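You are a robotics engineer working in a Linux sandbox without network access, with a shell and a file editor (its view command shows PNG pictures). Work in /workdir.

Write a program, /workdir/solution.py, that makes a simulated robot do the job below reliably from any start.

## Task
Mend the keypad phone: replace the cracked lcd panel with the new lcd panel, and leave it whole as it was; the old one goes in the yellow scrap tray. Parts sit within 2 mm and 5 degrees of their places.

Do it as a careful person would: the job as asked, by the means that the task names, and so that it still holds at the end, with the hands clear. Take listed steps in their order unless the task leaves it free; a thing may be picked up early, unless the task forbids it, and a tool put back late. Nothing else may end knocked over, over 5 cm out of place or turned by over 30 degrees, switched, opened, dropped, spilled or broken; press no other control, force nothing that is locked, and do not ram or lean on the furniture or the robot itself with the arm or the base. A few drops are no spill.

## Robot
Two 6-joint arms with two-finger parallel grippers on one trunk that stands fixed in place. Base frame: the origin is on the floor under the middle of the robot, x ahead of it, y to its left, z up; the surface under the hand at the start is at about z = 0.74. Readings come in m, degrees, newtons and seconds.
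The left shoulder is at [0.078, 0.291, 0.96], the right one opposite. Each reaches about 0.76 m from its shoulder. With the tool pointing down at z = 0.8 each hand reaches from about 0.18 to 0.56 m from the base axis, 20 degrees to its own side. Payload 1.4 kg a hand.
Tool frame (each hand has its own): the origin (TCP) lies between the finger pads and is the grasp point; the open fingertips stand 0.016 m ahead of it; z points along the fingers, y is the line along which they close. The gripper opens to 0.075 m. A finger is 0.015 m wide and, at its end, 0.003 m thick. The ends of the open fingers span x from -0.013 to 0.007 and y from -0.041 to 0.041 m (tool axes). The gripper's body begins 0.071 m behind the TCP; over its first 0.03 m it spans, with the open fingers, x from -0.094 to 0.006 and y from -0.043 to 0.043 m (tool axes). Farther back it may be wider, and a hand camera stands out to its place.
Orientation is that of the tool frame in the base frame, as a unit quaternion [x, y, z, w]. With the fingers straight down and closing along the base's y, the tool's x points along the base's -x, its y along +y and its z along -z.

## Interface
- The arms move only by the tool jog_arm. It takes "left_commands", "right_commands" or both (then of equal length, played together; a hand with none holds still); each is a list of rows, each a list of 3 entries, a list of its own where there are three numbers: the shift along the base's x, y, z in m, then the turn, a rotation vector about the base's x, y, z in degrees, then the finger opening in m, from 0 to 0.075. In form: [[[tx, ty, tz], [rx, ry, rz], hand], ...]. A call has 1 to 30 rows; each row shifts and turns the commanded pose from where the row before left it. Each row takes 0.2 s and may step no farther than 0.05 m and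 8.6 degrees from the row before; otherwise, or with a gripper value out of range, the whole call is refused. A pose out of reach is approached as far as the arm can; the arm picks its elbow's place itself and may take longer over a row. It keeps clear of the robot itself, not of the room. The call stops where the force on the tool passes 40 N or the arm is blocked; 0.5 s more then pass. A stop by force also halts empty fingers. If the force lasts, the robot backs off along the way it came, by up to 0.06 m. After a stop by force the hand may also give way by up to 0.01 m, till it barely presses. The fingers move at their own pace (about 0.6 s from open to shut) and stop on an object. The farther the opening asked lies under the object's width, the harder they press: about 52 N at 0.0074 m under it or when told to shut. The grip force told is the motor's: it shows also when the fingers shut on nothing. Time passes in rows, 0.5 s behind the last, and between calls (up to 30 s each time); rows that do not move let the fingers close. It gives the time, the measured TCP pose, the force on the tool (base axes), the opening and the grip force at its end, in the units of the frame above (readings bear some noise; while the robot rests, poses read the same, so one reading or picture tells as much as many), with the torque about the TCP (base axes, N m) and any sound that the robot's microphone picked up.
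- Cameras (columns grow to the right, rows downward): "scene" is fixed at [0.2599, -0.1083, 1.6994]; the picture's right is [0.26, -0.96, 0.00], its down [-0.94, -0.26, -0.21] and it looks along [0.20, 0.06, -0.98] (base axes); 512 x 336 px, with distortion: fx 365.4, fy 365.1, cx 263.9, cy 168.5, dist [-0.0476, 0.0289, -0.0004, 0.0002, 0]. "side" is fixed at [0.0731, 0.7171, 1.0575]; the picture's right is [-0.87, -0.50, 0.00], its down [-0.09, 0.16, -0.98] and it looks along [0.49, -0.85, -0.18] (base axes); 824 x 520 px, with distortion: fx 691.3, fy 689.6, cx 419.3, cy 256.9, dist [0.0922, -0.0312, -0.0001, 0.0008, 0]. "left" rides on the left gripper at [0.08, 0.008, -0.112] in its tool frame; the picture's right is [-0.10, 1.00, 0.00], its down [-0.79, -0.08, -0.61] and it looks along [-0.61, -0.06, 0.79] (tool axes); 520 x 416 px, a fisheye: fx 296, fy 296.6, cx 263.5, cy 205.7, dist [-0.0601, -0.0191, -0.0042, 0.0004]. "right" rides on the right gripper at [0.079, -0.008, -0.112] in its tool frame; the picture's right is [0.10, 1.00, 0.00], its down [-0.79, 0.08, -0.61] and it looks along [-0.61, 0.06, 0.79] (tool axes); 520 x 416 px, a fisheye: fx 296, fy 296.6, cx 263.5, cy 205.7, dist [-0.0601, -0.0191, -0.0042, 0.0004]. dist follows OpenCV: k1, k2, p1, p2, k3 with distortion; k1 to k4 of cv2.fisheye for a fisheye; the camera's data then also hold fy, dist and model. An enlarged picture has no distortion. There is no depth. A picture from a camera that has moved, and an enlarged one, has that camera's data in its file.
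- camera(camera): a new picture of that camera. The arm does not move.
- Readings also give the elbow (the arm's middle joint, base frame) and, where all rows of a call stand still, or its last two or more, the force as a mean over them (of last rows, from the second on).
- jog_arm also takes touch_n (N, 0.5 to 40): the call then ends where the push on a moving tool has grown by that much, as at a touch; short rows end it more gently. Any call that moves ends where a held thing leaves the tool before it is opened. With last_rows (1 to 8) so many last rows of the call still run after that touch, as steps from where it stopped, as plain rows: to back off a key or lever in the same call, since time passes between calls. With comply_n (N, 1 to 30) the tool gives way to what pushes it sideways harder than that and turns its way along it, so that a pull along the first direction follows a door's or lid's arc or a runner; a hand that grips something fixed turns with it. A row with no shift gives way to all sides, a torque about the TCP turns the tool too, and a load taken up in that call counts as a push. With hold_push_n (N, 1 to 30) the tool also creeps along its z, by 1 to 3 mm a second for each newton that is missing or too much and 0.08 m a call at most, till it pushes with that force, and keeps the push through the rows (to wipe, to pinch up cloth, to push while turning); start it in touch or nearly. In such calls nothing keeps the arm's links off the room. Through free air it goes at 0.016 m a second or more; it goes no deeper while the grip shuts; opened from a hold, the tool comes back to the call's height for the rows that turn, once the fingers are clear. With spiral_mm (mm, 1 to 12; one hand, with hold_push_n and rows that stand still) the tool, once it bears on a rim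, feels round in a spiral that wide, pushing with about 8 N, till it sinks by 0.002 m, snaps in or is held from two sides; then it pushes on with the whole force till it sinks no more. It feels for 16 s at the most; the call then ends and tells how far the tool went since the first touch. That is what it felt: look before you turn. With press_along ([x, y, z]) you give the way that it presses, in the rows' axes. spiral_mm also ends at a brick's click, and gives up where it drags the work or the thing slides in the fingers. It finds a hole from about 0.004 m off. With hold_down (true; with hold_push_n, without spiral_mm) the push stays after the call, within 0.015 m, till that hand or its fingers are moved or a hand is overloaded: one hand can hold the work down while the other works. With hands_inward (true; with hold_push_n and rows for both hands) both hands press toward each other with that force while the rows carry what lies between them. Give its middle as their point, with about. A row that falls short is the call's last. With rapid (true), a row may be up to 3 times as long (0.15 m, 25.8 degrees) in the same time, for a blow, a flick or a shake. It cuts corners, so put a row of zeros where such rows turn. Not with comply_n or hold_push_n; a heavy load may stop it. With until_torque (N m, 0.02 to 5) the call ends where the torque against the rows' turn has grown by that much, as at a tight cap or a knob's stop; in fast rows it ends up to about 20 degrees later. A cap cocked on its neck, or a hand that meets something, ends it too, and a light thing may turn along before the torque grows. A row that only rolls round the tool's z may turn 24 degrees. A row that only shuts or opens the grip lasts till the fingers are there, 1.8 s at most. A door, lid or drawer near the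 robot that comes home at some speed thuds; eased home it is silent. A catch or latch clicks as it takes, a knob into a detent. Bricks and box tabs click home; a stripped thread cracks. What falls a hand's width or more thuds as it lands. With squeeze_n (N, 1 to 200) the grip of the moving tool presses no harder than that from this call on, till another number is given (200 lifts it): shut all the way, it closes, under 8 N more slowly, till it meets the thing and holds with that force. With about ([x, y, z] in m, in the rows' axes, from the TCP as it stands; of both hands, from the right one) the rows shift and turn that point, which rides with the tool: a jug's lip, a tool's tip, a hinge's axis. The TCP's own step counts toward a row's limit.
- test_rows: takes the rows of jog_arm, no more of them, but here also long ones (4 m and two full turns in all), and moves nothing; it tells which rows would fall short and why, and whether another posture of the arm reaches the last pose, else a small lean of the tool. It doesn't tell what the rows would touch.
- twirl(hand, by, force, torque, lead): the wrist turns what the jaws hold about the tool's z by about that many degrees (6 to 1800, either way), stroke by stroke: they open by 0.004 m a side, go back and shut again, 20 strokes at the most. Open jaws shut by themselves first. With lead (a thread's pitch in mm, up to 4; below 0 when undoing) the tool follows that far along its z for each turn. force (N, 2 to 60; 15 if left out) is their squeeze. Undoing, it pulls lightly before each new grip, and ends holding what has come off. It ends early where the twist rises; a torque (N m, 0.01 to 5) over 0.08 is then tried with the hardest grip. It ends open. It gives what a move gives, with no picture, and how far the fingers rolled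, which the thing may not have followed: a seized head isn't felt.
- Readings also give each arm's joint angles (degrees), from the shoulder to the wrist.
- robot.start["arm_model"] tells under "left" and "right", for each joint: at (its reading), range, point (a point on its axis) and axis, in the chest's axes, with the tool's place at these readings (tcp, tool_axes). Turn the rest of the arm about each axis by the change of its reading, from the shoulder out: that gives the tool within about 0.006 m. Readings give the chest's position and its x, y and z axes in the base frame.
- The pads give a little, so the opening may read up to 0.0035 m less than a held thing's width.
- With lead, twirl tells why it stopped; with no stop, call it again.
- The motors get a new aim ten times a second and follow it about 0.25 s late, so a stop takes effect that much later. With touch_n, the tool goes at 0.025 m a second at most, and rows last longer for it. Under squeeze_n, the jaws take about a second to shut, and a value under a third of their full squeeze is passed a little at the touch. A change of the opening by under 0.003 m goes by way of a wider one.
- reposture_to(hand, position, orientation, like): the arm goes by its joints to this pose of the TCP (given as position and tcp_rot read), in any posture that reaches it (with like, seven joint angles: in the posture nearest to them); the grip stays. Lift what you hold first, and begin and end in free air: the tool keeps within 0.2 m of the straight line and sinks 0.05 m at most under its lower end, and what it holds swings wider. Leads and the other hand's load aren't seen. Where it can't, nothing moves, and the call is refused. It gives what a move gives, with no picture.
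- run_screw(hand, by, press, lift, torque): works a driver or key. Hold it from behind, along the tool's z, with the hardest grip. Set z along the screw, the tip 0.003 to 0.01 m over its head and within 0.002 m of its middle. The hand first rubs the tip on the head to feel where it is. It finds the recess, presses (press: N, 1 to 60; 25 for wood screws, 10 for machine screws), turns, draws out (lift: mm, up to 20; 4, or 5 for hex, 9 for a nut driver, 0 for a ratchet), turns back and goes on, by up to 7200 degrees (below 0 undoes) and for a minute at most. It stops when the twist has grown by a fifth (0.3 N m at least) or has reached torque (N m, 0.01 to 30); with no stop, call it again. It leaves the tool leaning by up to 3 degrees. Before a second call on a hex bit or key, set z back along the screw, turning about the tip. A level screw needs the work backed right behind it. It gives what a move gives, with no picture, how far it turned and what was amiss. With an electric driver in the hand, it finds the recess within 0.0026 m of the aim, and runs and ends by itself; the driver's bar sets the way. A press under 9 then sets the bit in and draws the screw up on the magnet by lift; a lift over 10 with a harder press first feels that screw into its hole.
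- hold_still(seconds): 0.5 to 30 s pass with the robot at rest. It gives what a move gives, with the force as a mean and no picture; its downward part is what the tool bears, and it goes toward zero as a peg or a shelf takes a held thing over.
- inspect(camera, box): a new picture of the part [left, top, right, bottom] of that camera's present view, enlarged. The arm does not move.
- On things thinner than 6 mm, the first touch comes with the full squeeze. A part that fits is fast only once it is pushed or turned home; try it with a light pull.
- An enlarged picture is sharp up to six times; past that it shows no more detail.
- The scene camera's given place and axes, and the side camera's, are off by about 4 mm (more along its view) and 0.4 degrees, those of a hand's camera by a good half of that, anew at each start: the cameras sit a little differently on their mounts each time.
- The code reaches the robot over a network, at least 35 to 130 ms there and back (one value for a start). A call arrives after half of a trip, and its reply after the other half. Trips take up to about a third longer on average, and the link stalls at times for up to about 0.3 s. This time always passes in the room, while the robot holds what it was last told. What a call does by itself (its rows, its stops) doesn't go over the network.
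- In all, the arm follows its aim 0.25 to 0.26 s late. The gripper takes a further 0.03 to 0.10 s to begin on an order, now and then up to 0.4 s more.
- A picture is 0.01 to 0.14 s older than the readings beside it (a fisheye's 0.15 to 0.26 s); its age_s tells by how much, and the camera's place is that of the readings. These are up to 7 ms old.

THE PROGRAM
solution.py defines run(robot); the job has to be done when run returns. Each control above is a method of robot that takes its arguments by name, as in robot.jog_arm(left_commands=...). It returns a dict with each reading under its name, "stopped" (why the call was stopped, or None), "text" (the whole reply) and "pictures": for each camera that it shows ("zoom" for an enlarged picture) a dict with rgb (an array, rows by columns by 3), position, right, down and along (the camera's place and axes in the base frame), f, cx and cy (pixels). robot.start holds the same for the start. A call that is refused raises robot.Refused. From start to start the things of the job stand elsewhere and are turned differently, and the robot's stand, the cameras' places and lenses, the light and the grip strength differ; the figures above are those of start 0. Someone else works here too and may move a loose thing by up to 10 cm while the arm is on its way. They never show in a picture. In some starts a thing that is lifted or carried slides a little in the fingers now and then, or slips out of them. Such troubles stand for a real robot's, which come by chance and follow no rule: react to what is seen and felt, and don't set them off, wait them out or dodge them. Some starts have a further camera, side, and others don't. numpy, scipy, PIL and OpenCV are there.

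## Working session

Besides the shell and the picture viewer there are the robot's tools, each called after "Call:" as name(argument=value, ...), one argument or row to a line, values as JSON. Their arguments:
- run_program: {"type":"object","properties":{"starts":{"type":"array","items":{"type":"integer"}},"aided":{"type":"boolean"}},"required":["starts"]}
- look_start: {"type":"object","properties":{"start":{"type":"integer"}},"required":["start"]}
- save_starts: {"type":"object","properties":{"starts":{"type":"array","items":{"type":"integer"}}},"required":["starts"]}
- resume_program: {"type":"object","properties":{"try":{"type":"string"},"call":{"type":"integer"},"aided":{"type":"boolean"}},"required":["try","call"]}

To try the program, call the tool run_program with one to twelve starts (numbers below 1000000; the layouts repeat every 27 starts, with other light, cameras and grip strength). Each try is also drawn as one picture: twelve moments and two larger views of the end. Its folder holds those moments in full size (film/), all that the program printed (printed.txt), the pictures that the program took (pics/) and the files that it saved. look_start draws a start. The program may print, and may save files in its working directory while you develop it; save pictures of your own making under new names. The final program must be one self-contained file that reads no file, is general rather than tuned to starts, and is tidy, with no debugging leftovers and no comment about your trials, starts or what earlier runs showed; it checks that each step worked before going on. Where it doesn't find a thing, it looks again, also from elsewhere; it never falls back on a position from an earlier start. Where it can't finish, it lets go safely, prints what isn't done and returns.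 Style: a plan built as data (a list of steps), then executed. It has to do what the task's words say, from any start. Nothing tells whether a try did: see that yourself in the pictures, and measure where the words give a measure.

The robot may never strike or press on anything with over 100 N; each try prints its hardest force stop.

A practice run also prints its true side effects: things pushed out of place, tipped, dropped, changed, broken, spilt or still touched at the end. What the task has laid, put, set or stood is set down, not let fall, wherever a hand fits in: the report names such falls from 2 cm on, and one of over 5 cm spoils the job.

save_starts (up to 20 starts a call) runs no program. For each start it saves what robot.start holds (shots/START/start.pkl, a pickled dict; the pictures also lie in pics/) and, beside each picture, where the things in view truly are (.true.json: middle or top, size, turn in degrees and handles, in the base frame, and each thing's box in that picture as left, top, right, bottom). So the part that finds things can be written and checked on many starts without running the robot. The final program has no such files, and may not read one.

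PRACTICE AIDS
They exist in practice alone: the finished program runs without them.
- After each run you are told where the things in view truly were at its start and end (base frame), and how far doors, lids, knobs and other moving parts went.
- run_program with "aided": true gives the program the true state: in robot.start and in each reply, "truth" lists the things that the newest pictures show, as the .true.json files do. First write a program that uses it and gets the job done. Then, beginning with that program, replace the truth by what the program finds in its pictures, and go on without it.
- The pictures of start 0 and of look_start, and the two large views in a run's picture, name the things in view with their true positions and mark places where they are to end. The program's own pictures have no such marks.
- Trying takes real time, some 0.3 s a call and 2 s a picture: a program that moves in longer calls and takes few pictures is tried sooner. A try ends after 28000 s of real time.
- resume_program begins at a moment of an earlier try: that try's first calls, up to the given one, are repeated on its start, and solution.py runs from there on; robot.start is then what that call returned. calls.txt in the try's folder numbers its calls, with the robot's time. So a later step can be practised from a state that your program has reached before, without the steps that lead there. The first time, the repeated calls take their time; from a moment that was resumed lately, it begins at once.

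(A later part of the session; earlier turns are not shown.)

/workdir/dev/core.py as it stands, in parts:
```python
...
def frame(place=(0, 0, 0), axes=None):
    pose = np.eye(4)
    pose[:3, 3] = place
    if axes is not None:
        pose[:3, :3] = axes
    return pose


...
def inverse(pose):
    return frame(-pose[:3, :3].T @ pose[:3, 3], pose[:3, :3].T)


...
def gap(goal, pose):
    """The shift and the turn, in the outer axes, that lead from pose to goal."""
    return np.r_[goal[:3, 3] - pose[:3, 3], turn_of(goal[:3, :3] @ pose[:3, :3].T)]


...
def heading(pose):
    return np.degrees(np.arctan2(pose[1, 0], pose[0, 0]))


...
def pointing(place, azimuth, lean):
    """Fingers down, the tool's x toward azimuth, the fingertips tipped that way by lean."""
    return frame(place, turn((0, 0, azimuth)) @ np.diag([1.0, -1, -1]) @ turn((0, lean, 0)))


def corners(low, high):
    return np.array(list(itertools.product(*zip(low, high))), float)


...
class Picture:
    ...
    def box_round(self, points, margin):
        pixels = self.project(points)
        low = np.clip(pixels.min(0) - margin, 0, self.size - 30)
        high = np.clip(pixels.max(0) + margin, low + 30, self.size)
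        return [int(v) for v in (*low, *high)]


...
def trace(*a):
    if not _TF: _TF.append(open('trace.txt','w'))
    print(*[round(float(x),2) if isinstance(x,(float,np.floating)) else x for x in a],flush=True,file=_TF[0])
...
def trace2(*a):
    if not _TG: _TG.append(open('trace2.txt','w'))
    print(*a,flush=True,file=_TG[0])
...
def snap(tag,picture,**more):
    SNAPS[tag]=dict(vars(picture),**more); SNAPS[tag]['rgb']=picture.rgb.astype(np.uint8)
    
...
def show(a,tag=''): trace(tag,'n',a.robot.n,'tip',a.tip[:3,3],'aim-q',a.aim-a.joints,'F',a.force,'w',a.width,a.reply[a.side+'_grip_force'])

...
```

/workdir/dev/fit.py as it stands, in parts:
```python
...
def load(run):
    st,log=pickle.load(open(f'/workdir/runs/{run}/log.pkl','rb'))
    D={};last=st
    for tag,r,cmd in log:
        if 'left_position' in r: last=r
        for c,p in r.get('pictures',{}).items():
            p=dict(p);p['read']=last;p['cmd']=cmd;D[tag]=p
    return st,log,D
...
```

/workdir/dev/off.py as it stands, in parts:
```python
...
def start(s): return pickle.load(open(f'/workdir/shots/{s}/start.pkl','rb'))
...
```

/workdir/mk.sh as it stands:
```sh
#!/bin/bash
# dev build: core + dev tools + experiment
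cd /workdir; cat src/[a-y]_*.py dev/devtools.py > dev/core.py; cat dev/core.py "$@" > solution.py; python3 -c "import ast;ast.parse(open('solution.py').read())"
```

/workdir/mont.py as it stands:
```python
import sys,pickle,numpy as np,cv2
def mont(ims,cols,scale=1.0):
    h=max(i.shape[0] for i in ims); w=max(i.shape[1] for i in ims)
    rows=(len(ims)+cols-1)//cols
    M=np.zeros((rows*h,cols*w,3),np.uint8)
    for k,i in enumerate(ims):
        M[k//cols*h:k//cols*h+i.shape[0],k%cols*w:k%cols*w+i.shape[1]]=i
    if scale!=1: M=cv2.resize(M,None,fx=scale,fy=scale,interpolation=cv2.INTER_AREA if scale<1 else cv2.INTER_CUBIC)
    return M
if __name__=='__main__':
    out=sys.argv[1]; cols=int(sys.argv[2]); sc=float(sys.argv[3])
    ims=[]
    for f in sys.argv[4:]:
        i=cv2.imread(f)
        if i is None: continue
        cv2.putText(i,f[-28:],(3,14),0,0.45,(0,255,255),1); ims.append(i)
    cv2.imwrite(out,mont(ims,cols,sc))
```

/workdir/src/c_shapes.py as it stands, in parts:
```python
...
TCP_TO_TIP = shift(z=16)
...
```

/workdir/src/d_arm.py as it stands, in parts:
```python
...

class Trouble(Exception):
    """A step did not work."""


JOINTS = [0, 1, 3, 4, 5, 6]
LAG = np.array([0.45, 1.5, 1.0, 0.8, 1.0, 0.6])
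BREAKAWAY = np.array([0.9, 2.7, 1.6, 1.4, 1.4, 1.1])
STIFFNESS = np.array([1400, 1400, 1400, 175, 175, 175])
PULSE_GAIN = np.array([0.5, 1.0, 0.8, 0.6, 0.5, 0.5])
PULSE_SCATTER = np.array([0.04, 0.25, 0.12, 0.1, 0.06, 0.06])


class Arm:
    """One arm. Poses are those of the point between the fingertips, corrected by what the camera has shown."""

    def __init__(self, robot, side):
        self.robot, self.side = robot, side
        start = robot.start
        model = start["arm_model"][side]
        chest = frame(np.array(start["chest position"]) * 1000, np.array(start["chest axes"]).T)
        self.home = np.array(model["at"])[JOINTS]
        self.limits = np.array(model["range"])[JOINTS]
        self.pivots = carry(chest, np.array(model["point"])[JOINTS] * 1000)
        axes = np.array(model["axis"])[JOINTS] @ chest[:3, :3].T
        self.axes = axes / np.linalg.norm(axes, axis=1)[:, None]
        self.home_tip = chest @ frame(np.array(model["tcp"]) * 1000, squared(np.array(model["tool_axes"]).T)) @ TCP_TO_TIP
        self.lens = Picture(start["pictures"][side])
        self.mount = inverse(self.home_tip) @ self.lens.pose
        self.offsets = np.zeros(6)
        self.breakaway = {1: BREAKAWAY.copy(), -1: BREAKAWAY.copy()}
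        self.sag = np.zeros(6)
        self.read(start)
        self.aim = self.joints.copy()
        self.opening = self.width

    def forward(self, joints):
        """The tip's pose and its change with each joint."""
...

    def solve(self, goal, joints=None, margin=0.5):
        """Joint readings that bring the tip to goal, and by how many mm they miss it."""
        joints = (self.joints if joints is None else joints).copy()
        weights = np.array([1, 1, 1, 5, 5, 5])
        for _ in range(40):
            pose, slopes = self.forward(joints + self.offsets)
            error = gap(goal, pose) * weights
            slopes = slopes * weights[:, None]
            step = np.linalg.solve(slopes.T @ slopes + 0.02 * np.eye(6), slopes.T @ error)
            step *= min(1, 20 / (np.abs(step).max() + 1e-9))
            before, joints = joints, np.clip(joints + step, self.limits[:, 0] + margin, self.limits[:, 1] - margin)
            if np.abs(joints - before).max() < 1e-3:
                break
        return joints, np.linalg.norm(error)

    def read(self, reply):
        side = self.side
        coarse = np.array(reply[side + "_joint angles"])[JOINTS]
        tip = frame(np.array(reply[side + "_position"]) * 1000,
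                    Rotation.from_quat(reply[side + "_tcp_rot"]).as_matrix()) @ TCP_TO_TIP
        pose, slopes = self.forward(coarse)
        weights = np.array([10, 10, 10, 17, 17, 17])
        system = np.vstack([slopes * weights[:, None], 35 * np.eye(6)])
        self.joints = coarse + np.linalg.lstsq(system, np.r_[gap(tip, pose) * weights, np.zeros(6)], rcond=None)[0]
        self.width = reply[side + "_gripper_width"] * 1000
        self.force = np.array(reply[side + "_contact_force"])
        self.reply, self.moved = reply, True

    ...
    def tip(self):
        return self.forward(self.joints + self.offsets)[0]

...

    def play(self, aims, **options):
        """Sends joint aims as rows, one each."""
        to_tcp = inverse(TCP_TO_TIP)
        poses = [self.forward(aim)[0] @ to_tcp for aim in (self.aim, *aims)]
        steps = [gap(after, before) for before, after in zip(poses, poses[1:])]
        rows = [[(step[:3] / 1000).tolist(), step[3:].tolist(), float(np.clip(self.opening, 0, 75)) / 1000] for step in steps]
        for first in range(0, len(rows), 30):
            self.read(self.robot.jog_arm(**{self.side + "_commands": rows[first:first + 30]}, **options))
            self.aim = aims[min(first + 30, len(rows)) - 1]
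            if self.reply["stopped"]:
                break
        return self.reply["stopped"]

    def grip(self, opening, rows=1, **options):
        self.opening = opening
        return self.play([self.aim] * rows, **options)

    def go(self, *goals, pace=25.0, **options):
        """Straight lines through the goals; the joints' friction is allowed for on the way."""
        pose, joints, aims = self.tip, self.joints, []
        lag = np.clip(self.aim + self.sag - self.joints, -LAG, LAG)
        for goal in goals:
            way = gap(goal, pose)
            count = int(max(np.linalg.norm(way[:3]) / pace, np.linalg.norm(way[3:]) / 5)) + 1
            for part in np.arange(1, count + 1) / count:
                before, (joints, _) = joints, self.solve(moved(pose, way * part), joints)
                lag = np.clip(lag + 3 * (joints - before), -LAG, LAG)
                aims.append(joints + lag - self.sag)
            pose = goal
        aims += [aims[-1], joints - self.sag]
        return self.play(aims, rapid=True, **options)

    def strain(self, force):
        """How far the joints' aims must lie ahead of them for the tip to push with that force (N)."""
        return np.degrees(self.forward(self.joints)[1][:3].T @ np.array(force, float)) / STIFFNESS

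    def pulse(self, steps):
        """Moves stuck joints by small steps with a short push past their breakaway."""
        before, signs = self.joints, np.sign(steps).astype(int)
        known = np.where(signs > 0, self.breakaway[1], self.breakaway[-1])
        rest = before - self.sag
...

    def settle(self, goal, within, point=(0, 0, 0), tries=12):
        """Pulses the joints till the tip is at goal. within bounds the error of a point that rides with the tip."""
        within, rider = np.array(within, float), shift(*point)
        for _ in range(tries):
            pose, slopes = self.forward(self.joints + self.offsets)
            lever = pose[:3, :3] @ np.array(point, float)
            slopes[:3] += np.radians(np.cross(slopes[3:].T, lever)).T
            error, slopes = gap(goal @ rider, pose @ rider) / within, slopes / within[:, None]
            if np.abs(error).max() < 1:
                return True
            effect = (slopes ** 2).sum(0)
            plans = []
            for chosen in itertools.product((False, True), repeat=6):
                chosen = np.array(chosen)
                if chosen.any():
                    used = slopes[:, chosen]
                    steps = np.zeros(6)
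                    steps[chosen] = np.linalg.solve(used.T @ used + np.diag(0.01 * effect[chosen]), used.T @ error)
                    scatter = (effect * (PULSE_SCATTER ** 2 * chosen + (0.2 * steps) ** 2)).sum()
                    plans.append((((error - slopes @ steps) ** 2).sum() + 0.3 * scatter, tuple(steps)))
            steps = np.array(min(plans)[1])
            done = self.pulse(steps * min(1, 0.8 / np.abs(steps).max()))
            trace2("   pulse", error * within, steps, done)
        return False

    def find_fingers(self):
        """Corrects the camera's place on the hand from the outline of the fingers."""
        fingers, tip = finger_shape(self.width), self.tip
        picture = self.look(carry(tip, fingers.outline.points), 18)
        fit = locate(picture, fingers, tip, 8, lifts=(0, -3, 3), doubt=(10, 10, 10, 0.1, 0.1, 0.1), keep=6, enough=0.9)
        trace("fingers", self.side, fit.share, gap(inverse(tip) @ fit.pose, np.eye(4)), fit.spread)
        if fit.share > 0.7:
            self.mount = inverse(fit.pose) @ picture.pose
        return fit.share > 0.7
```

```bash
cd /workdir && python3 - <<'E'
s=open('src/d_arm.py').read()
a=s.index('JOINTS = '); b=s.index('class Arm:')
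s=s[:a]+'''JOINTS = [0, 1, 3, 4, 5, 6]
SHOULDER, ROLL = np.eye(6)[1], np.eye(6)[5]
STIFFNESS = np.array([1400, 1400, 1400, 175, 175, 175])
LAG = np.array([0.45, 1.5, 0.7, 0.9, 0.8, 0.7])
KICK = np.array([0.9, 2.7, 1.4, 1.5, 1.4, 1.0])
PULSE_GAIN = np.array([0.5, 1.0, 0.8, 0.6, 0.5, 0.5])
PULSE_SCATTER = np.array([0.04, 0.25, 0.3, 0.12, 0.06, 0.06])
COMFORT = np.array([[-140, -60, 27, -70, 30, -116], [165, 110, 150, 81, 150, 116]])


'''+s[b:]
s=s.replace('''        self.breakaway = {1: BREAKAWAY.copy(), -1: BREAKAWAY.copy()}
        self.sag = np.zeros(6)
''','''        self.lag, self.kick, self.bias = LAG.copy(), KICK.copy(), np.zeros(6)
''')
a=s.index('    def solve('); b=s.index('    def read(')
s=s[:a]+'''    def solve(self, goal, joints):
        """The joint readings near the given ones that bring the tip to goal, and by how many mm they miss it."""
        weights = np.array([1, 1, 1, 5, 5, 5])
        for _ in range(20):
            pose, slopes = self.forward(joints + self.offsets)
            error = gap(goal, pose) * weights
            if np.abs(error).max() < 0.02:
                break
            slopes = slopes * weights[:, None]
            step = np.linalg.solve(slopes.T @ slopes + 0.02 * np.eye(6), slopes.T @ error)
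            joints = joints + step * min(1, 25 / np.abs(step).max())
            joints[2] = max(joints[2], 12)
        return joints, np.linalg.norm(error)

    def posture(self, goal):
        """The joint readings for a pose, and how many degrees they stay inside the range where the arm works well."""
        def bearing(place):
            return np.degrees(np.arctan2(*(place - self.pivots[0])[1::-1]))

        swing = bearing(goal[:3, 3]) - bearing(self.home_tip[:3, 3])
        twist = heading(goal) - heading(self.home_tip) - swing
        roll = (self.home[5] + twist * np.sign(self.axes[5, 2]) + 180) % 360 - 180
        joints, miss = self.solve(goal, np.array([self.home[0] + swing * np.sign(self.axes[0, 2]), 45, 75, 65, 90, roll]))
        return joints, min((joints - COMFORT[0]).min(), (COMFORT[1] - joints).min()) - 10 * miss

'''+s[b:]
a=s.index('    def play('); b=s.index('    def settle(')
s=s[:a]+'''    def play(self, aims, **options):
        """Sends joint aims as rows, one each."""
        to_tcp = inverse(TCP_TO_TIP)
        aims = np.clip(aims, self.limits[:, 0] + 0.3, self.limits[:, 1] - 0.3)
        poses = [self.forward(aim)[0] @ to_tcp for aim in (self.aim, *aims)]
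        steps = [gap(after, before) for before, after in zip(poses, poses[1:])]
        rows = [[(step[:3] / 1000).tolist(), step[3:].tolist(), float(np.clip(self.opening, 0, 75)) / 1000] for step in steps]
        for first in range(0, len(rows), 30):
            self.read(self.robot.jog_arm(**{self.side + "_commands": rows[first:first + 30]}, rapid=True, **options))
            self.aim = aims[min(first + 30, len(rows)) - 1]
            if self.reply["stopped"]:
                raise Stopped(f"the {self.side} arm was stopped: {self.reply['stopped']}")

    @property
    def rest(self):
        """The aims at which the joints stay where they are."""
        return self.joints + self.bias

    def grip(self, opening, rows=1, **options):
        self.opening = opening
        self.play([self.aim] * rows, **options)

    def go(self, *goals, pace=25.0):
        """Straight lines through the goals; the joints' friction is allowed for on the way."""
        pose, path = self.tip, [self.joints]
        for goal in goals:
            (end, margin), begin = self.posture(goal), path[-1]
            if margin < -12:
                raise Trouble(f"the {self.side} arm does not reach {goal[:3, 3].round()}")
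            way = goal[:3, 3] - pose[:3, 3]
            count = int(max(np.linalg.norm(way) / pace, np.abs(end - begin).max() / 9)) + 1
            for part in np.arange(1, count + 1) / count:
                guess = begin + part * (end - begin)
                path.append(self.solve(frame(pose[:3, 3] + part * way, self.forward(guess + self.offsets)[0][:3, :3]), guess)[0])
            pose = goal
        slack, slacks = np.zeros(6), []
        for step in np.diff(path, axis=0):
            slack = np.clip(slack + 4 * step / self.lag, -1, 1)
            slacks.append(slack)
        aims = np.array(path) + self.bias + self.lag * [slacks[0], *slacks]
        self.play([*aims, aims[-1], path[-1] + self.bias])
        ahead = np.clip(path[-1] - self.joints, -1, 1) * (np.abs(slack) == 1)
        trace2("   go", path[-1] - self.joints, slack, self.bias, self.lag)
        self.bias = self.bias + 0.2 * ahead
        self.lag = np.clip(self.lag + 0.2 * slack * ahead, 0.3 * LAG, 2 * LAG)

    def strain(self, force):
        """How far the joints' aims must lie ahead of them for the tip to push with that force (N)."""
        return np.degrees(self.forward(self.joints)[1][:3].T @ np.array(force, float)) / STIFFNESS

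    def pushing(self, force):
        """How far the shoulder's aim must lie ahead of it for the tip to bear down with that force (N)."""
        return SHOULDER * (self.lag + self.strain((0, 0, -force)))

    def land(self, drop, force=3.0):
        """Lowers the hand by the shoulder alone till it bears on something about drop mm below."""
        per_mm = SHOULDER / -self.forward(self.joints)[1][2, 1]
        rest, top = self.rest, self.tip[2, 3]
        for depth in (drop, drop + 5, drop + 10):
            begin = np.maximum(self.aim[1] - rest[1], self.lag[1]) * SHOULDER
            end = self.pushing(force) + depth * per_mm
            self.play([*(rest + np.linspace(begin, end, int((end - begin)[1] / 0.35) + 2)), rest + end])
            if (self.aim - self.rest)[1] > self.pushing(force / 2)[1]:
                return top - self.tip[2, 3]
        raise Trouble(f"the {self.side} hand found nothing to bear on")

    def pulse(self, steps):
        """Moves stuck joints by small steps with a short push past their friction."""
        before, rest, signs = self.joints, self.rest, np.sign(steps)
        self.play([rest + signs * self.kick + steps / PULSE_GAIN, rest + steps])
        done = self.joints - before
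        stuck = signs * done < 0.3 * np.abs(steps)
        short = (np.clip(0.5 * signs * (steps - done) / PULSE_GAIN, -0.4, 0.3) + 0.04 * KICK * stuck) * np.abs(signs)
        self.kick = np.clip(self.kick + 0.65 * short, 0.4 * KICK, 2 * KICK)
        self.bias = self.bias + 0.35 * signs * short - np.clip(0.3 * done, -0.2, 0.2) * (signs == 0) * (np.abs(done) > 0.15)
        return done

'''+s[b:]
s=s.replace('''class Trouble(Exception):
    """A step did not work."""
''','''class Trouble(Exception):
    """A step did not work."""


class Stopped(Trouble):
    """The robot ended a move by itself, so its commanded pose is no longer known."""
''')
open('src/d_arm.py','w').write(s)
E
cat > dev/e9.py <<'E'
def main(robot,st):
    L=st['L']=Arm(robot,'left'); R=st['R']=Arm(robot,'right')
    for a,s in ((L,1),(R,-1)):
        a.go(pointing((210,450*s,940),180+45*s,0),pace=40); show(a)
        t=a.tip; a.find_fingers()
    P=Picture(robot.start['pictures']['scene'])
    for i,(y0,y1) in enumerate(((-260,80),(80,420))):
        snap('top%d'%i,Picture(robot.inspect(camera='scene',box=P.box_round(corners((280,y0,740),(720,y1,740)),0))['pictures']['zoom']))
    import json,glob
    for s in range(27):
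        if np.allclose(_pk.load(open('/workdir/shots/%d/start.pkl'%s,'rb'))['pictures']['scene']['position'],robot.start['pictures']['scene']['position']): break
    th={t['name']:t for f in glob.glob('/workdir/shots/%d/pics/*.true.json'%s) for t in json.load(open(f))['things']}
    for tag,n,r in (('lcd','new lcd panel',45),('tray','yellow scrap tray',80),('phone','front housing',100)):
        c=np.array(th[n]['centre'])*1000
        snap(tag,Picture(robot.inspect(camera='scene',box=P.box_round(c+corners((-r*(0.5 if tag=='phone' else 1),-r,0),(r*(0.5 if tag=='phone' else 1),r,0)),0))['pictures']['zoom']))
E
python3 - <<'E'
s=open('/workdir/src/d_arm.py').read()
s=s.replace('''        trace("fingers", self.side''','''        snap("fingers_" + self.side, picture, tip=tip, width=self.width, fit=fit.pose)
        trace("fingers", self.side''')
open('/workdir/src/d_arm.py','w').write(s)
E
./mk.sh dev/ehead.py dev/e9.py; cd dev; cat > t9.py <<'E'
from off import *
import time
class Rb: pass
r=Rb(); r.start=start(0)
for side,s in (('left',1),('right',-1)):
    a=Arm(r,side); t=time.time()
    for g in (pointing((210,450*s,940),180+45*s,0),pointing((530,92*s,770),180+90*s,0),pointing((530,42*s,770),180+90*s,8),pointing((530,18*s,766),180+90*s,8),pointing((400,250*s,745),180+90*s,8),pointing((650,-20*s,745),150,-25),pointing((750,-20*s,745),150,-25)): print(a.posture(g))
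    print(time.time()-t)
E
python3 t9.py
```

```text
(array([-45.02,  -3.17, 113.15,  70.02,  90.00,  -0.01]), np.float64(10.810257456292028))
(array([ 19.23,  61.69,  55.57,  62.74,  90.00, 109.24]), np.float64(6.669411563910798))
(array([ 21.90,  63.91,  53.10,  59.98,  82.58, 112.11]), np.float64(3.7120425431612154))
(array([ 24.38,  67.46,  47.02,  62.20,  82.72, 114.60]), np.float64(1.381396745888063))
(array([ -3.20,  34.37, 116.40,  29.67,  82.01,  86.78]), np.float64(29.213631887214866))
(array([28.38, 75.51, 37.00, 38.68, 89.33, -1.43]), np.float64(-561.8481535593382))
(array([24.59, 76.12, 37.00, 36.59, 87.82, -4.79]), np.float64(-1400.094622535232))
0.017035722732543945
(array([-44.97,  -3.18, 113.15,  70.03,  90.00,   0.01]), np.float64(10.799278766834023))
(array([ 19.26,  61.75,  55.46,  62.79,  90.01, 109.24]), np.float64(6.665249392736767))
(array([ 21.93,  63.97,  52.99,  60.04,  82.59, 112.11]), np.float64(3.711970852399302))
(array([ 24.41,  67.53,  46.89,  62.26,  82.72, 114.60]), np.float64(1.382093071551558))
(array([ -3.16,  34.39, 116.36,  29.69,  82.02,  86.79]), np.float64(29.200558248270706))
(array([ 31.10,  75.07,  37.00,  49.71, 111.29,  57.42]), np.float64(-842.0864931780015))
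(array([ 26.93,  75.53,  37.00,  46.94, 108.97,  53.38]), np.float64(-1665.4227970744441))
0.01587057113647461
```

Call:
run_program(
  starts=[1,2,3,4,5,6,7,8,9,10,11,12],
)

```text
start 1: the program ran to its end; ended at 7 s after 9 calls; force stops 0; side effects: none; picture: runs/023_start1/film.png
truly, at the start (base frame, m): new lcd panel middle [0.468, -0.131, 0.75], turned -103.0 degrees; front housing middle [0.53, 0.042, 0.768], turned -90.0 degrees; rear housing middle [0.53, 0.042, 0.772], turned -90.0 degrees; red back cover middle [0.53, 0.042, 0.777], turned -90.0 degrees; scrap tray top [0.592, -0.108, 0.744], turned 59.0 degrees; purple cell middle [0.455, -0.283, 0.772], turned 98.0 degrees; purple cell middle [0.455, -0.333, 0.772], turned 145.0 degrees; purple cell middle [0.505, -0.283, 0.772], turned -90.0 degrees; purple cell middle [0.455, -0.383, 0.772], turned -168.0 degrees; purple cell middle [0.505, -0.333, 0.772], turned -43.0 degrees; purple cell middle [0.505, -0.383, 0.772], turned 4.0 degrees; purple cell middle [0.455, -0.433, 0.772], turned -121.0 degrees; yellow scrap tray middle [0.592, -0.108, 0.752], turned 59.0 degrees; purple cell middle [0.505, -0.433, 0.772], turned 51.0 degrees; blue control board middle [0.59, -0.358, 0.755], turned -92.0 degrees
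truly, at the end (base frame, m): new lcd panel middle [0.468, -0.131, 0.75], turned -103.0 degrees; front housing middle [0.53, 0.042, 0.768], turned -90.0 degrees; rear housing middle [0.53, 0.042, 0.772], turned -90.0 degrees; red back cover middle [0.53, 0.042, 0.777], turned -90.0 degrees; scrap tray top [0.592, -0.108, 0.744], turned 59.0 degrees; purple cell middle [0.455, -0.433, 0.772], turned -121.0 degrees; purple cell middle [0.455, -0.383, 0.772], turned -168.0 degrees; purple cell middle [0.455, -0.333, 0.772], turned 145.0 degrees; purple cell middle [0.455, -0.283, 0.772], turned 98.0 degrees; purple cell middle [0.505, -0.433, 0.772], turned 51.0 degrees; purple cell middle [0.505, -0.383, 0.772], turned 4.0 degrees; purple cell middle [0.505, -0.333, 0.772], turned -43.0 degrees; purple cell middle [0.505, -0.283, 0.772], turned -90.0 degrees; power bank base middle [0.515, -0.553, 0.794], turned -90.0 degrees; blue control board middle [0.59, -0.358, 0.755], turned -92.0 degrees

start 2: the program ran to its end; ended at 7 s after 9 calls; force stops 0; side effects: none; picture: runs/023_start2/film.png
truly, at the start (base frame, m): new lcd panel middle [0.456, -0.069, 0.742], turned -82.0 degrees; front housing middle [0.53, 0.142, 0.768], turned -90.0 degrees; rear housing middle [0.53, 0.142, 0.772], turned -90.0 degrees; red back cover middle [0.53, 0.142, 0.777], turned -90.0 degrees; scrap tray top [0.584, -0.059, 0.744], turned -77.0 degrees; purple cell middle [0.455, -0.183, 0.772], turned 98.0 degrees; purple cell middle [0.455, -0.233, 0.772], turned 145.0 degrees; purple cell middle [0.505, -0.183, 0.772], turned -90.0 degrees; purple cell middle [0.455, -0.283, 0.772], turned -168.0 degrees; purple cell middle [0.505, -0.233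, 0.772], turned -43.0 degrees; purple cell middle [0.505, -0.283, 0.772], turned 4.0 degrees; purple cell middle [0.455, -0.333, 0.772], turned -121.0 degrees; yellow scrap tray middle [0.584, -0.059, 0.752], turned -77.0 degrees; purple cell middle [0.505, -0.333, 0.772], turned 51.0 degrees; blue control board middle [0.59, -0.258, 0.755], turned -92.0 degrees
truly, at the end (base frame, m): new lcd panel middle [0.456, -0.069, 0.742], turned -82.0 degrees; front housing middle [0.53, 0.142, 0.768], turned -90.0 degrees; rear housing middle [0.53, 0.142, 0.772], turned -90.0 degrees; red back cover middle [0.53, 0.142, 0.777], turned -90.0 degrees; scrap tray top [0.584, -0.059, 0.744], turned -77.0 degrees; purple cell middle [0.455, -0.333, 0.772], turned -121.0 degrees; purple cell middle [0.455, -0.283, 0.772], turned -168.0 degrees; power bank base middle [0.515, -0.453, 0.794], turned -90.0 degrees; purple cell middle [0.505, -0.333, 0.772], turned 51.0 degrees; purple cell middle [0.455, -0.233, 0.772], turned 145.0 degrees; purple cell middle [0.505, -0.283, 0.772], turned 4.0 degrees; purple cell middle [0.455, -0.183, 0.772], turned 98.0 degrees; purple cell middle [0.505, -0.233, 0.772], turned -43.0 degrees; purple cell middle [0.505, -0.183, 0.772], turned -90.0 degrees

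start 3: the program crashed; ended at 7 s after 7 calls; force stops 0; side effects: none; picture: runs/023_start3/film.png
truly, at the start (base frame, m): new lcd panel middle [0.536, -0.062, 0.742], turned -72.0 degrees; front housing middle [0.53, 0.092, 0.768], turned -90.0 degrees; rear housing middle [0.53, 0.092, 0.772], turned -90.0 degrees; red back cover middle [0.53, 0.092, 0.777], turned -90.0 degrees; scrap tray top [0.661, -0.038, 0.744], turned -92.0 degrees; purple cell middle [0.455, -0.233, 0.772], turned 98.0 degrees; purple cell middle [0.455, -0.283, 0.772], turned 145.0 degrees; purple cell middle [0.505, -0.233, 0.772], turned -90.0 degrees; purple cell middle [0.505, -0.283, 0.772], turned -43.0 degrees; purple cell middle [0.455, -0.333, 0.772], turned -168.0 degrees; purple cell middle [0.505, -0.333, 0.772], turned 4.0 degrees; purple cell middle [0.455, -0.383, 0.772], turned -121.0 degrees
truly, at the end (base frame, m): new lcd panel middle [0.536, -0.062, 0.742], turned -72.0 degrees; front housing middle [0.53, 0.092, 0.768], turned -90.0 degrees; rear housing middle [0.53, 0.092, 0.772], turned -90.0 degrees; red back cover middle [0.53, 0.092, 0.777], turned -90.0 degrees; scrap tray top [0.661, -0.038, 0.744], turned -92.0 degrees; purple cell middle [0.455, -0.383, 0.772], turned -121.0 degrees; purple cell middle [0.455, -0.333, 0.772], turned -168.0 degrees; purple cell middle [0.455, -0.283, 0.772], turned 145.0 degrees; purple cell middle [0.505, -0.383, 0.772], turned 51.0 degrees; purple cell middle [0.505, -0.333, 0.772], turned 4.0 degrees; power bank base middle [0.515, -0.503, 0.794], turned -90.0 degrees; purple cell middle [0.455, -0.233, 0.772], turned 98.0 degrees; purple cell middle [0.505, -0.283, 0.772], turned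 -43.0 degrees; purple cell middle [0.505, -0.233, 0.772], turned -90.0 degrees
Traceback (most recent call last):
  File "solution.py", line 637, in run
    try: main(rec,st)
         ~~~~^^^^^^^^
  File "solution.py", line 678, in main
    c=np.array(th[n]['centre'])*1000
               ~~^^^
KeyError: 'yellow scrap tray'

start 4: the program ran to its end; ended at 7 s after 9 calls; force stops 0; side effects: none; picture: runs/023_start4/film.png
truly, at the start (base frame, m): new lcd panel middle [0.48, -0.13, 0.742], turned -124.0 degrees; front housing middle [0.53, 0.092, 0.768], turned -90.0 degrees; rear housing middle [0.53, 0.092, 0.772], turned -90.0 degrees; red back cover middle [0.53, 0.092, 0.777], turned -90.0 degrees; scrap tray top [0.606, -0.06, 0.744], turned -74.0 degrees; purple cell middle [0.455, -0.233, 0.772], turned 98.0 degrees; purple cell middle [0.455, -0.283, 0.772], turned 145.0 degrees; purple cell middle [0.505, -0.233, 0.772], turned -90.0 degrees; purple cell middle [0.505, -0.283, 0.772], turned -43.0 degrees; purple cell middle [0.455, -0.333, 0.772], turned -168.0 degrees; purple cell middle [0.505, -0.333, 0.772], turned 4.0 degrees; purple cell middle [0.455, -0.383, 0.772], turned -121.0 degrees; purple cell middle [0.505, -0.383, 0.772], turned 51.0 degrees; yellow scrap tray middle [0.606, -0.06, 0.752], turned -74.0 degrees; blue control board middle [0.59, -0.308, 0.755], turned -92.0 degrees
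truly, at the end (base frame, m): new lcd panel middle [0.48, -0.13, 0.742], turned -124.0 degrees; front housing middle [0.53, 0.092, 0.768], turned -90.0 degrees; rear housing middle [0.53, 0.092, 0.772], turned -90.0 degrees; red back cover middle [0.53, 0.092, 0.777], turned -90.0 degrees; scrap tray top [0.606, -0.06, 0.744], turned -74.0 degrees; purple cell middle [0.455, -0.383, 0.772], turned -121.0 degrees; purple cell middle [0.455, -0.333, 0.772], turned -168.0 degrees; purple cell middle [0.455, -0.283, 0.772], turned 145.0 degrees; purple cell middle [0.505, -0.383, 0.772], turned 51.0 degrees; purple cell middle [0.505, -0.333, 0.772], turned 4.0 degrees; power bank base middle [0.515, -0.503, 0.794], turned -90.0 degrees; purple cell middle [0.455, -0.233, 0.772], turned 98.0 degrees; purple cell middle [0.505, -0.283, 0.772], turned -43.0 degrees; purple cell middle [0.505, -0.233, 0.772], turned -90.0 degrees

start 5: the program ran to its end; ended at 6 s after 9 calls; force stops 0; side effects: none; picture: runs/023_start5/film.png
truly, at the start (base frame, m): new lcd panel middle [0.448, -0.032, 0.747], turned -66.0 degrees; front housing middle [0.53, 0.142, 0.768], turned -90.0 degrees; rear housing middle [0.53, 0.142, 0.772], turned -90.0 degrees; red back cover middle [0.53, 0.142, 0.777], turned -90.0 degrees; scrap tray top [0.592, -0.082, 0.744], turned -121.0 degrees; purple cell middle [0.455, -0.183, 0.772], turned 98.0 degrees; purple cell middle [0.455, -0.233, 0.772], turned 145.0 degrees; purple cell middle [0.505, -0.183, 0.772], turned -90.0 degrees; purple cell middle [0.455, -0.283, 0.772], turned -168.0 degrees; purple cell middle [0.505, -0.233, 0.772], turned -43.0 degrees; purple cell middle [0.505, -0.283, 0.772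], turned 4.0 degrees; purple cell middle [0.455, -0.333, 0.772], turned -121.0 degrees; yellow scrap tray middle [0.592, -0.082, 0.752], turned -121.0 degrees; purple cell middle [0.505, -0.333, 0.772], turned 51.0 degrees; blue control board middle [0.59, -0.258, 0.755], turned -92.0 degrees
truly, at the end (base frame, m): new lcd panel middle [0.448, -0.032, 0.747], turned -66.0 degrees; front housing middle [0.53, 0.142, 0.768], turned -90.0 degrees; rear housing middle [0.53, 0.142, 0.772], turned -90.0 degrees; red back cover middle [0.53, 0.142, 0.777], turned -90.0 degrees; scrap tray top [0.592, -0.082, 0.744], turned -121.0 degrees; purple cell middle [0.455, -0.333, 0.772], turned -121.0 degrees; purple cell middle [0.455, -0.283, 0.772], turned -168.0 degrees; power bank base middle [0.515, -0.453, 0.794], turned -90.0 degrees; purple cell middle [0.505, -0.333, 0.772], turned 51.0 degrees; purple cell middle [0.455, -0.233, 0.772], turned 145.0 degrees; purple cell middle [0.505, -0.283, 0.772], turned 4.0 degrees; purple cell middle [0.455, -0.183, 0.772], turned 98.0 degrees; purple cell middle [0.505, -0.233, 0.772], turned -43.0 degrees; purple cell middle [0.505, -0.183, 0.772], turned -90.0 degrees

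start 6: the program ran to its end; ended at 7 s after 9 calls; force stops 0; side effects: none; picture: runs/023_start6/film.png
truly, at the start (base frame, m): new lcd panel middle [0.605, -0.087, 0.742], turned -107.0 degrees; front housing middle [0.53, 0.142, 0.768], turned -90.0 degrees; rear housing middle [0.53, 0.142, 0.772], turned -90.0 degrees; red back cover middle [0.53, 0.142, 0.777], turned -90.0 degrees; scrap tray top [0.641, 0.025, 0.744], turned -21.0 degrees; purple cell middle [0.455, -0.183, 0.772], turned 98.0 degrees; purple cell middle [0.455, -0.233, 0.772], turned 145.0 degrees; purple cell middle [0.505, -0.183, 0.772], turned -90.0 degrees; purple cell middle [0.455, -0.283, 0.772], turned -168.0 degrees; purple cell middle [0.505, -0.233, 0.772], turned -43.0 degrees; purple cell middle [0.505, -0.283, 0.772], turned 4.0 degrees; purple cell middle [0.455, -0.333, 0.772], turned -121.0 degrees; purple cell middle [0.505, -0.333, 0.772], turned 51.0 degrees; blue control board middle [0.59, -0.258, 0.755], turned -92.0 degrees; yellow scrap tray middle [0.641, 0.025, 0.752], turned -21.0 degrees; grey top plate middle [0.68, -0.258, 0.752], turned -88.0 degrees
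truly, at the end (base frame, m): new lcd panel middle [0.605, -0.087, 0.742], turned -107.0 degrees; front housing middle [0.53, 0.142, 0.768], turned -90.0 degrees; rear housing middle [0.53, 0.142, 0.772], turned -90.0 degrees; red back cover middle [0.53, 0.142, 0.777], turned -90.0 degrees; scrap tray top [0.641, 0.025, 0.744], turned -21.0 degrees; purple cell middle [0.455, -0.333, 0.772], turned -121.0 degrees; purple cell middle [0.455, -0.283, 0.772], turned -168.0 degrees; purple cell middle [0.505, -0.333, 0.772], turned 51.0 degrees; power bank base middle [0.515, -0.453, 0.794], turned -90.0 degrees; purple cell middle [0.455, -0.233, 0.772], turned 145.0 degrees; purple cell middle [0.505, -0.283, 0.772], turned 4.0 degrees; purple cell middle [0.455, -0.183, 0.772], turned 98.0 degrees; purple cell middle [0.505, -0.233, 0.772], turned -43.0 degrees; purple cell middle [0.505, -0.183, 0.772], turned -90.0 degrees

start 7: the program ran to its end; ended at 8 s after 9 calls; force stops 0; side effects: none; picture: runs/023_start7/film.png
truly, at the start (base frame, m): new lcd panel middle [0.449, -0.165, 0.742], turned -117.0 degrees; front housing middle [0.53, 0.042, 0.768], turned -90.0 degrees; rear housing middle [0.53, 0.042, 0.772], turned -90.0 degrees; red back cover middle [0.53, 0.042, 0.777], turned -90.0 degrees; scrap tray top [0.575, -0.15, 0.744], turned -133.0 degrees; purple cell middle [0.455, -0.283, 0.772], turned 98.0 degrees; purple cell middle [0.455, -0.333, 0.772], turned 145.0 degrees; purple cell middle [0.505, -0.283, 0.772], turned -90.0 degrees; purple cell middle [0.505, -0.333, 0.772], turned -43.0 degrees; purple cell middle [0.455, -0.383, 0.772], turned -168.0 degrees; yellow scrap tray middle [0.575, -0.15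, 0.752], turned -133.0 degrees; purple cell middle [0.505, -0.383, 0.772], turned 4.0 degrees; purple cell middle [0.455, -0.433, 0.772], turned -121.0 degrees; purple cell middle [0.505, -0.433, 0.772], turned 51.0 degrees; blue control board middle [0.59, -0.358, 0.755], turned -92.0 degrees
truly, at the end (base frame, m): new lcd panel middle [0.449, -0.165, 0.742], turned -117.0 degrees; front housing middle [0.53, 0.042, 0.768], turned -90.0 degrees; rear housing middle [0.53, 0.042, 0.772], turned -90.0 degrees; red back cover middle [0.53, 0.042, 0.777], turned -90.0 degrees; scrap tray top [0.575, -0.15, 0.744], turned -133.0 degrees; purple cell middle [0.455, -0.433, 0.772], turned -121.0 degrees; purple cell middle [0.455, -0.383, 0.772], turned -168.0 degrees; purple cell middle [0.455, -0.333, 0.772], turned 145.0 degrees; purple cell middle [0.455, -0.283, 0.772], turned 98.0 degrees; purple cell middle [0.505, -0.433, 0.772], turned 51.0 degrees; purple cell middle [0.505, -0.383, 0.772], turned 4.0 degrees; purple cell middle [0.505, -0.333, 0.772], turned -43.0 degrees; purple cell middle [0.505, -0.283, 0.772], turned -90.0 degrees; power bank base middle [0.515, -0.553, 0.794], turned -90.0 degrees; blue control board middle [0.59, -0.358, 0.755], turned -92.0 degrees

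start 8: the program ran to its end; ended at 7 s after 9 calls; force stops 0; side effects: none; picture: runs/023_start8/film.png
truly, at the start (base frame, m): new lcd panel middle [0.422, -0.123, 0.742], turned -74.0 degrees; front housing middle [0.53, 0.042, 0.768], turned -90.0 degrees; rear housing middle [0.53, 0.042, 0.772], turned -90.0 degrees; red back cover middle [0.53, 0.042, 0.777], turned -90.0 degrees; scrap tray top [0.602, -0.131, 0.744], turned -60.0 degrees; purple cell middle [0.455, -0.283, 0.772], turned 98.0 degrees; purple cell middle [0.455, -0.333, 0.772], turned 145.0 degrees; purple cell middle [0.505, -0.283, 0.772], turned -90.0 degrees; purple cell middle [0.505, -0.333, 0.772], turned -43.0 degrees; purple cell middle [0.455, -0.383, 0.772], turned -168.0 degrees; yellow scrap tray middle [0.602, -0.131, 0.752], turned -60.0 degrees; purple cell middle [0.505, -0.383, 0.772], turned 4.0 degrees; purple cell middle [0.455, -0.433, 0.772], turned -121.0 degrees; purple cell middle [0.505, -0.433, 0.772], turned 51.0 degrees; blue control board middle [0.59, -0.358, 0.755], turned -92.0 degrees
truly, at the end (base frame, m): new lcd panel middle [0.422, -0.123, 0.742], turned -74.0 degrees; front housing middle [0.53, 0.042, 0.768], turned -90.0 degrees; rear housing middle [0.53, 0.042, 0.772], turned -90.0 degrees; red back cover middle [0.53, 0.042, 0.777], turned -90.0 degrees; scrap tray top [0.602, -0.131, 0.744], turned -60.0 degrees; purple cell middle [0.455, -0.433, 0.772], turned -121.0 degrees; purple cell middle [0.455, -0.383, 0.772], turned -168.0 degrees; purple cell middle [0.455, -0.333, 0.772], turned 145.0 degrees; purple cell middle [0.505, -0.433, 0.772], turned 51.0 degrees; purple cell middle [0.455, -0.283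, 0.772], turned 98.0 degrees; purple cell middle [0.505, -0.383, 0.772], turned 4.0 degrees; purple cell middle [0.505, -0.333, 0.772], turned -43.0 degrees; power bank base middle [0.515, -0.553, 0.794], turned -90.0 degrees; purple cell middle [0.505, -0.283, 0.772], turned -90.0 degrees; blue control board middle [0.59, -0.358, 0.755], turned -92.0 degrees

start 9: the program ran to its end; ended at 8 s after 9 calls; force stops 0; side effects: none; picture: runs/023_start9/film.png
truly, at the start (base frame, m): new lcd panel middle [0.455, -0.026, 0.742], turned -98.0 degrees; front housing middle [0.53, 0.042, 0.768], turned -90.0 degrees; rear housing middle [0.53, 0.042, 0.772], turned -90.0 degrees; red back cover middle [0.53, 0.042, 0.777], turned -90.0 degrees; scrap tray top [0.337, -0.03, 0.744], turned -74.0 degrees; yellow scrap tray middle [0.337, -0.03, 0.752], turned -74.0 degrees; purple cell middle [0.455, -0.283, 0.772], turned 98.0 degrees; purple cell middle [0.455, -0.333, 0.772], turned 145.0 degrees; purple cell middle [0.505, -0.283, 0.772], turned -90.0 degrees; purple cell middle [0.505, -0.333, 0.772], turned -43.0 degrees; purple cell middle [0.455, -0.383, 0.772], turned -168.0 degrees
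truly, at the end (base frame, m): new lcd panel middle [0.455, -0.026, 0.742], turned -98.0 degrees; front housing middle [0.53, 0.042, 0.768], turned -90.0 degrees; rear housing middle [0.53, 0.042, 0.772], turned -90.0 degrees; red back cover middle [0.53, 0.042, 0.777], turned -90.0 degrees; scrap tray top [0.337, -0.03, 0.744], turned -74.0 degrees; purple cell middle [0.455, -0.433, 0.772], turned -121.0 degrees; purple cell middle [0.455, -0.383, 0.772], turned -168.0 degrees; purple cell middle [0.455, -0.333, 0.772], turned 145.0 degrees; purple cell middle [0.505, -0.433, 0.772], turned 51.0 degrees; purple cell middle [0.455, -0.283, 0.772], turned 98.0 degrees; purple cell middle [0.505, -0.383, 0.772], turned 4.0 degrees; purple cell middle [0.505, -0.333, 0.772], turned -43.0 degrees; power bank base middle [0.515, -0.553, 0.794], turned -90.0 degrees; purple cell middle [0.505, -0.283, 0.772], turned -90.0 degrees; blue control board middle [0.59, -0.358, 0.755], turned -92.0 degrees

start 10: the program ran to its end; ended at 8 s after 9 calls; force stops 0; side effects: none; picture: runs/023_start10/film.png
truly, at the start (base frame, m): new lcd panel middle [0.397, -0.042, 0.742], turned -91.0 degrees; front housing middle [0.53, 0.042, 0.768], turned -90.0 degrees; rear housing middle [0.53, 0.042, 0.772], turned -90.0 degrees; red back cover middle [0.53, 0.042, 0.777], turned -90.0 degrees; scrap tray top [0.606, -0.113, 0.744], turned -152.0 degrees; purple cell middle [0.455, -0.283, 0.772], turned 98.0 degrees; purple cell middle [0.455, -0.333, 0.772], turned 145.0 degrees; purple cell middle [0.505, -0.283, 0.772], turned -90.0 degrees; purple cell middle [0.505, -0.333, 0.772], turned -43.0 degrees; purple cell middle [0.455, -0.383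, 0.772], turned -168.0 degrees; purple cell middle [0.505, -0.383, 0.772], turned 4.0 degrees; purple cell middle [0.455, -0.433, 0.772], turned -121.0 degrees; yellow scrap tray middle [0.606, -0.113, 0.752], turned -152.0 degrees; purple cell middle [0.505, -0.433, 0.772], turned 51.0 degrees; blue control board middle [0.59, -0.358, 0.755], turned -92.0 degrees; grey top plate middle [0.68, -0.358, 0.752], turned -88.0 degrees
truly, at the end (base frame, m): new lcd panel middle [0.397, -0.042, 0.742], turned -91.0 degrees; front housing middle [0.53, 0.042, 0.768], turned -90.0 degrees; rear housing middle [0.53, 0.042, 0.772], turned -90.0 degrees; red back cover middle [0.53, 0.042, 0.777], turned -90.0 degrees; scrap tray top [0.606, -0.113, 0.744], turned -152.0 degrees; purple cell middle [0.455, -0.433, 0.772], turned -121.0 degrees; purple cell middle [0.455, -0.383, 0.772], turned -168.0 degrees; purple cell middle [0.455, -0.333, 0.772], turned 145.0 degrees; purple cell middle [0.455, -0.283, 0.772], turned 98.0 degrees; purple cell middle [0.505, -0.433, 0.772], turned 51.0 degrees; purple cell middle [0.505, -0.383, 0.772], turned 4.0 degrees; purple cell middle [0.505, -0.333, 0.772], turned -43.0 degrees; purple cell middle [0.505, -0.283, 0.772], turned -90.0 degrees; power bank base middle [0.515, -0.553, 0.794], turned -90.0 degrees; blue control board middle [0.59, -0.358, 0.755], turned -92.0 degrees

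start 11: the program ran to its end; ended at 7 s after 9 calls; force stops 0; side effects: none; picture: runs/023_start11/film.png
truly, at the start (base frame, m): new lcd panel middle [0.595, -0.139, 0.742], turned -88.0 degrees; front housing middle [0.53, 0.042, 0.768], turned -90.0 degrees; rear housing middle [0.53, 0.042, 0.772], turned -90.0 degrees; red back cover middle [0.53, 0.042, 0.777], turned -90.0 degrees; scrap tray top [0.42, 0.016, 0.744], turned -28.0 degrees; yellow scrap tray middle [0.42, 0.016, 0.752], turned -28.0 degrees; purple cell middle [0.455, -0.283, 0.772], turned 98.0 degrees; purple cell middle [0.455, -0.333, 0.772], turned 145.0 degrees; purple cell middle [0.505, -0.283, 0.772], turned -90.0 degrees; purple cell middle [0.505, -0.333, 0.772], turned -43.0 degrees; purple cell middle [0.455, -0.383, 0.772], turned -168.0 degrees; purple cell middle [0.505, -0.383, 0.772], turned 4.0 degrees; purple cell middle [0.455, -0.433, 0.772], turned -121.0 degrees; purple cell middle [0.505, -0.433, 0.772], turned 51.0 degrees; blue control board middle [0.59, -0.358, 0.755], turned -92.0 degrees
truly, at the end (base frame, m): new lcd panel middle [0.595, -0.139, 0.742], turned -88.0 degrees; front housing middle [0.53, 0.042, 0.768], turned -90.0 degrees; rear housing middle [0.53, 0.042, 0.772], turned -90.0 degrees; red back cover middle [0.53, 0.042, 0.777], turned -90.0 degrees; scrap tray top [0.42, 0.016, 0.744], turned -28.0 degrees; purple cell middle [0.455, -0.433, 0.772], turned -121.0 degrees; purple cell middle [0.455, -0.383, 0.772], turned -168.0 degrees; purple cell middle [0.455, -0.333, 0.772], turned 145.0 degrees; purple cell middle [0.505, -0.433, 0.772], turned 51.0 degrees; purple cell middle [0.455, -0.283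, 0.772], turned 98.0 degrees; purple cell middle [0.505, -0.383, 0.772], turned 4.0 degrees; purple cell middle [0.505, -0.333, 0.772], turned -43.0 degrees; power bank base middle [0.515, -0.553, 0.794], turned -90.0 degrees; purple cell middle [0.505, -0.283, 0.772], turned -90.0 degrees; blue control board middle [0.59, -0.358, 0.755], turned -92.0 degrees

start 12: the program ran to its end; ended at 7 s after 9 calls; force stops 0; side effects: none; picture: runs/023_start12/film.png
truly, at the start (base frame, m): new lcd panel middle [0.47, -0.089, 0.742], turned -102.0 degrees; front housing middle [0.53, 0.142, 0.768], turned -90.0 degrees; rear housing middle [0.53, 0.142, 0.772], turned -90.0 degrees; red back cover middle [0.53, 0.142, 0.777], turned -90.0 degrees; scrap tray top [0.604, -0.053, 0.744], turned -97.0 degrees; purple cell middle [0.455, -0.183, 0.772], turned 98.0 degrees; purple cell middle [0.455, -0.233, 0.772], turned 145.0 degrees; purple cell middle [0.505, -0.183, 0.772], turned -90.0 degrees; purple cell middle [0.455, -0.283, 0.772], turned -168.0 degrees; purple cell middle [0.505, -0.233, 0.772], turned -43.0 degrees; purple cell middle [0.505, -0.283, 0.772], turned 4.0 degrees; purple cell middle [0.455, -0.333, 0.772], turned -121.0 degrees; yellow scrap tray middle [0.604, -0.053, 0.752], turned -97.0 degrees; purple cell middle [0.505, -0.333, 0.772], turned 51.0 degrees; blue control board middle [0.59, -0.258, 0.755], turned -92.0 degrees
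truly, at the end (base frame, m): new lcd panel middle [0.47, -0.089, 0.742], turned -102.0 degrees; front housing middle [0.53, 0.142, 0.768], turned -90.0 degrees; rear housing middle [0.53, 0.142, 0.772], turned -90.0 degrees; red back cover middle [0.53, 0.142, 0.777], turned -90.0 degrees; scrap tray top [0.604, -0.053, 0.744], turned -97.0 degrees; purple cell middle [0.455, -0.333, 0.772], turned -121.0 degrees; purple cell middle [0.455, -0.283, 0.772], turned -168.0 degrees; purple cell middle [0.505, -0.333, 0.772], turned 51.0 degrees; power bank base middle [0.515, -0.453, 0.794], turned -90.0 degrees; purple cell middle [0.455, -0.233, 0.772], turned 145.0 degrees; purple cell middle [0.505, -0.283, 0.772], turned 4.0 degrees; purple cell middle [0.455, -0.183, 0.772], turned 98.0 degrees; purple cell middle [0.505, -0.233, 0.772], turned -43.0 degrees; purple cell middle [0.505, -0.183, 0.772], turned -90.0 degrees
```

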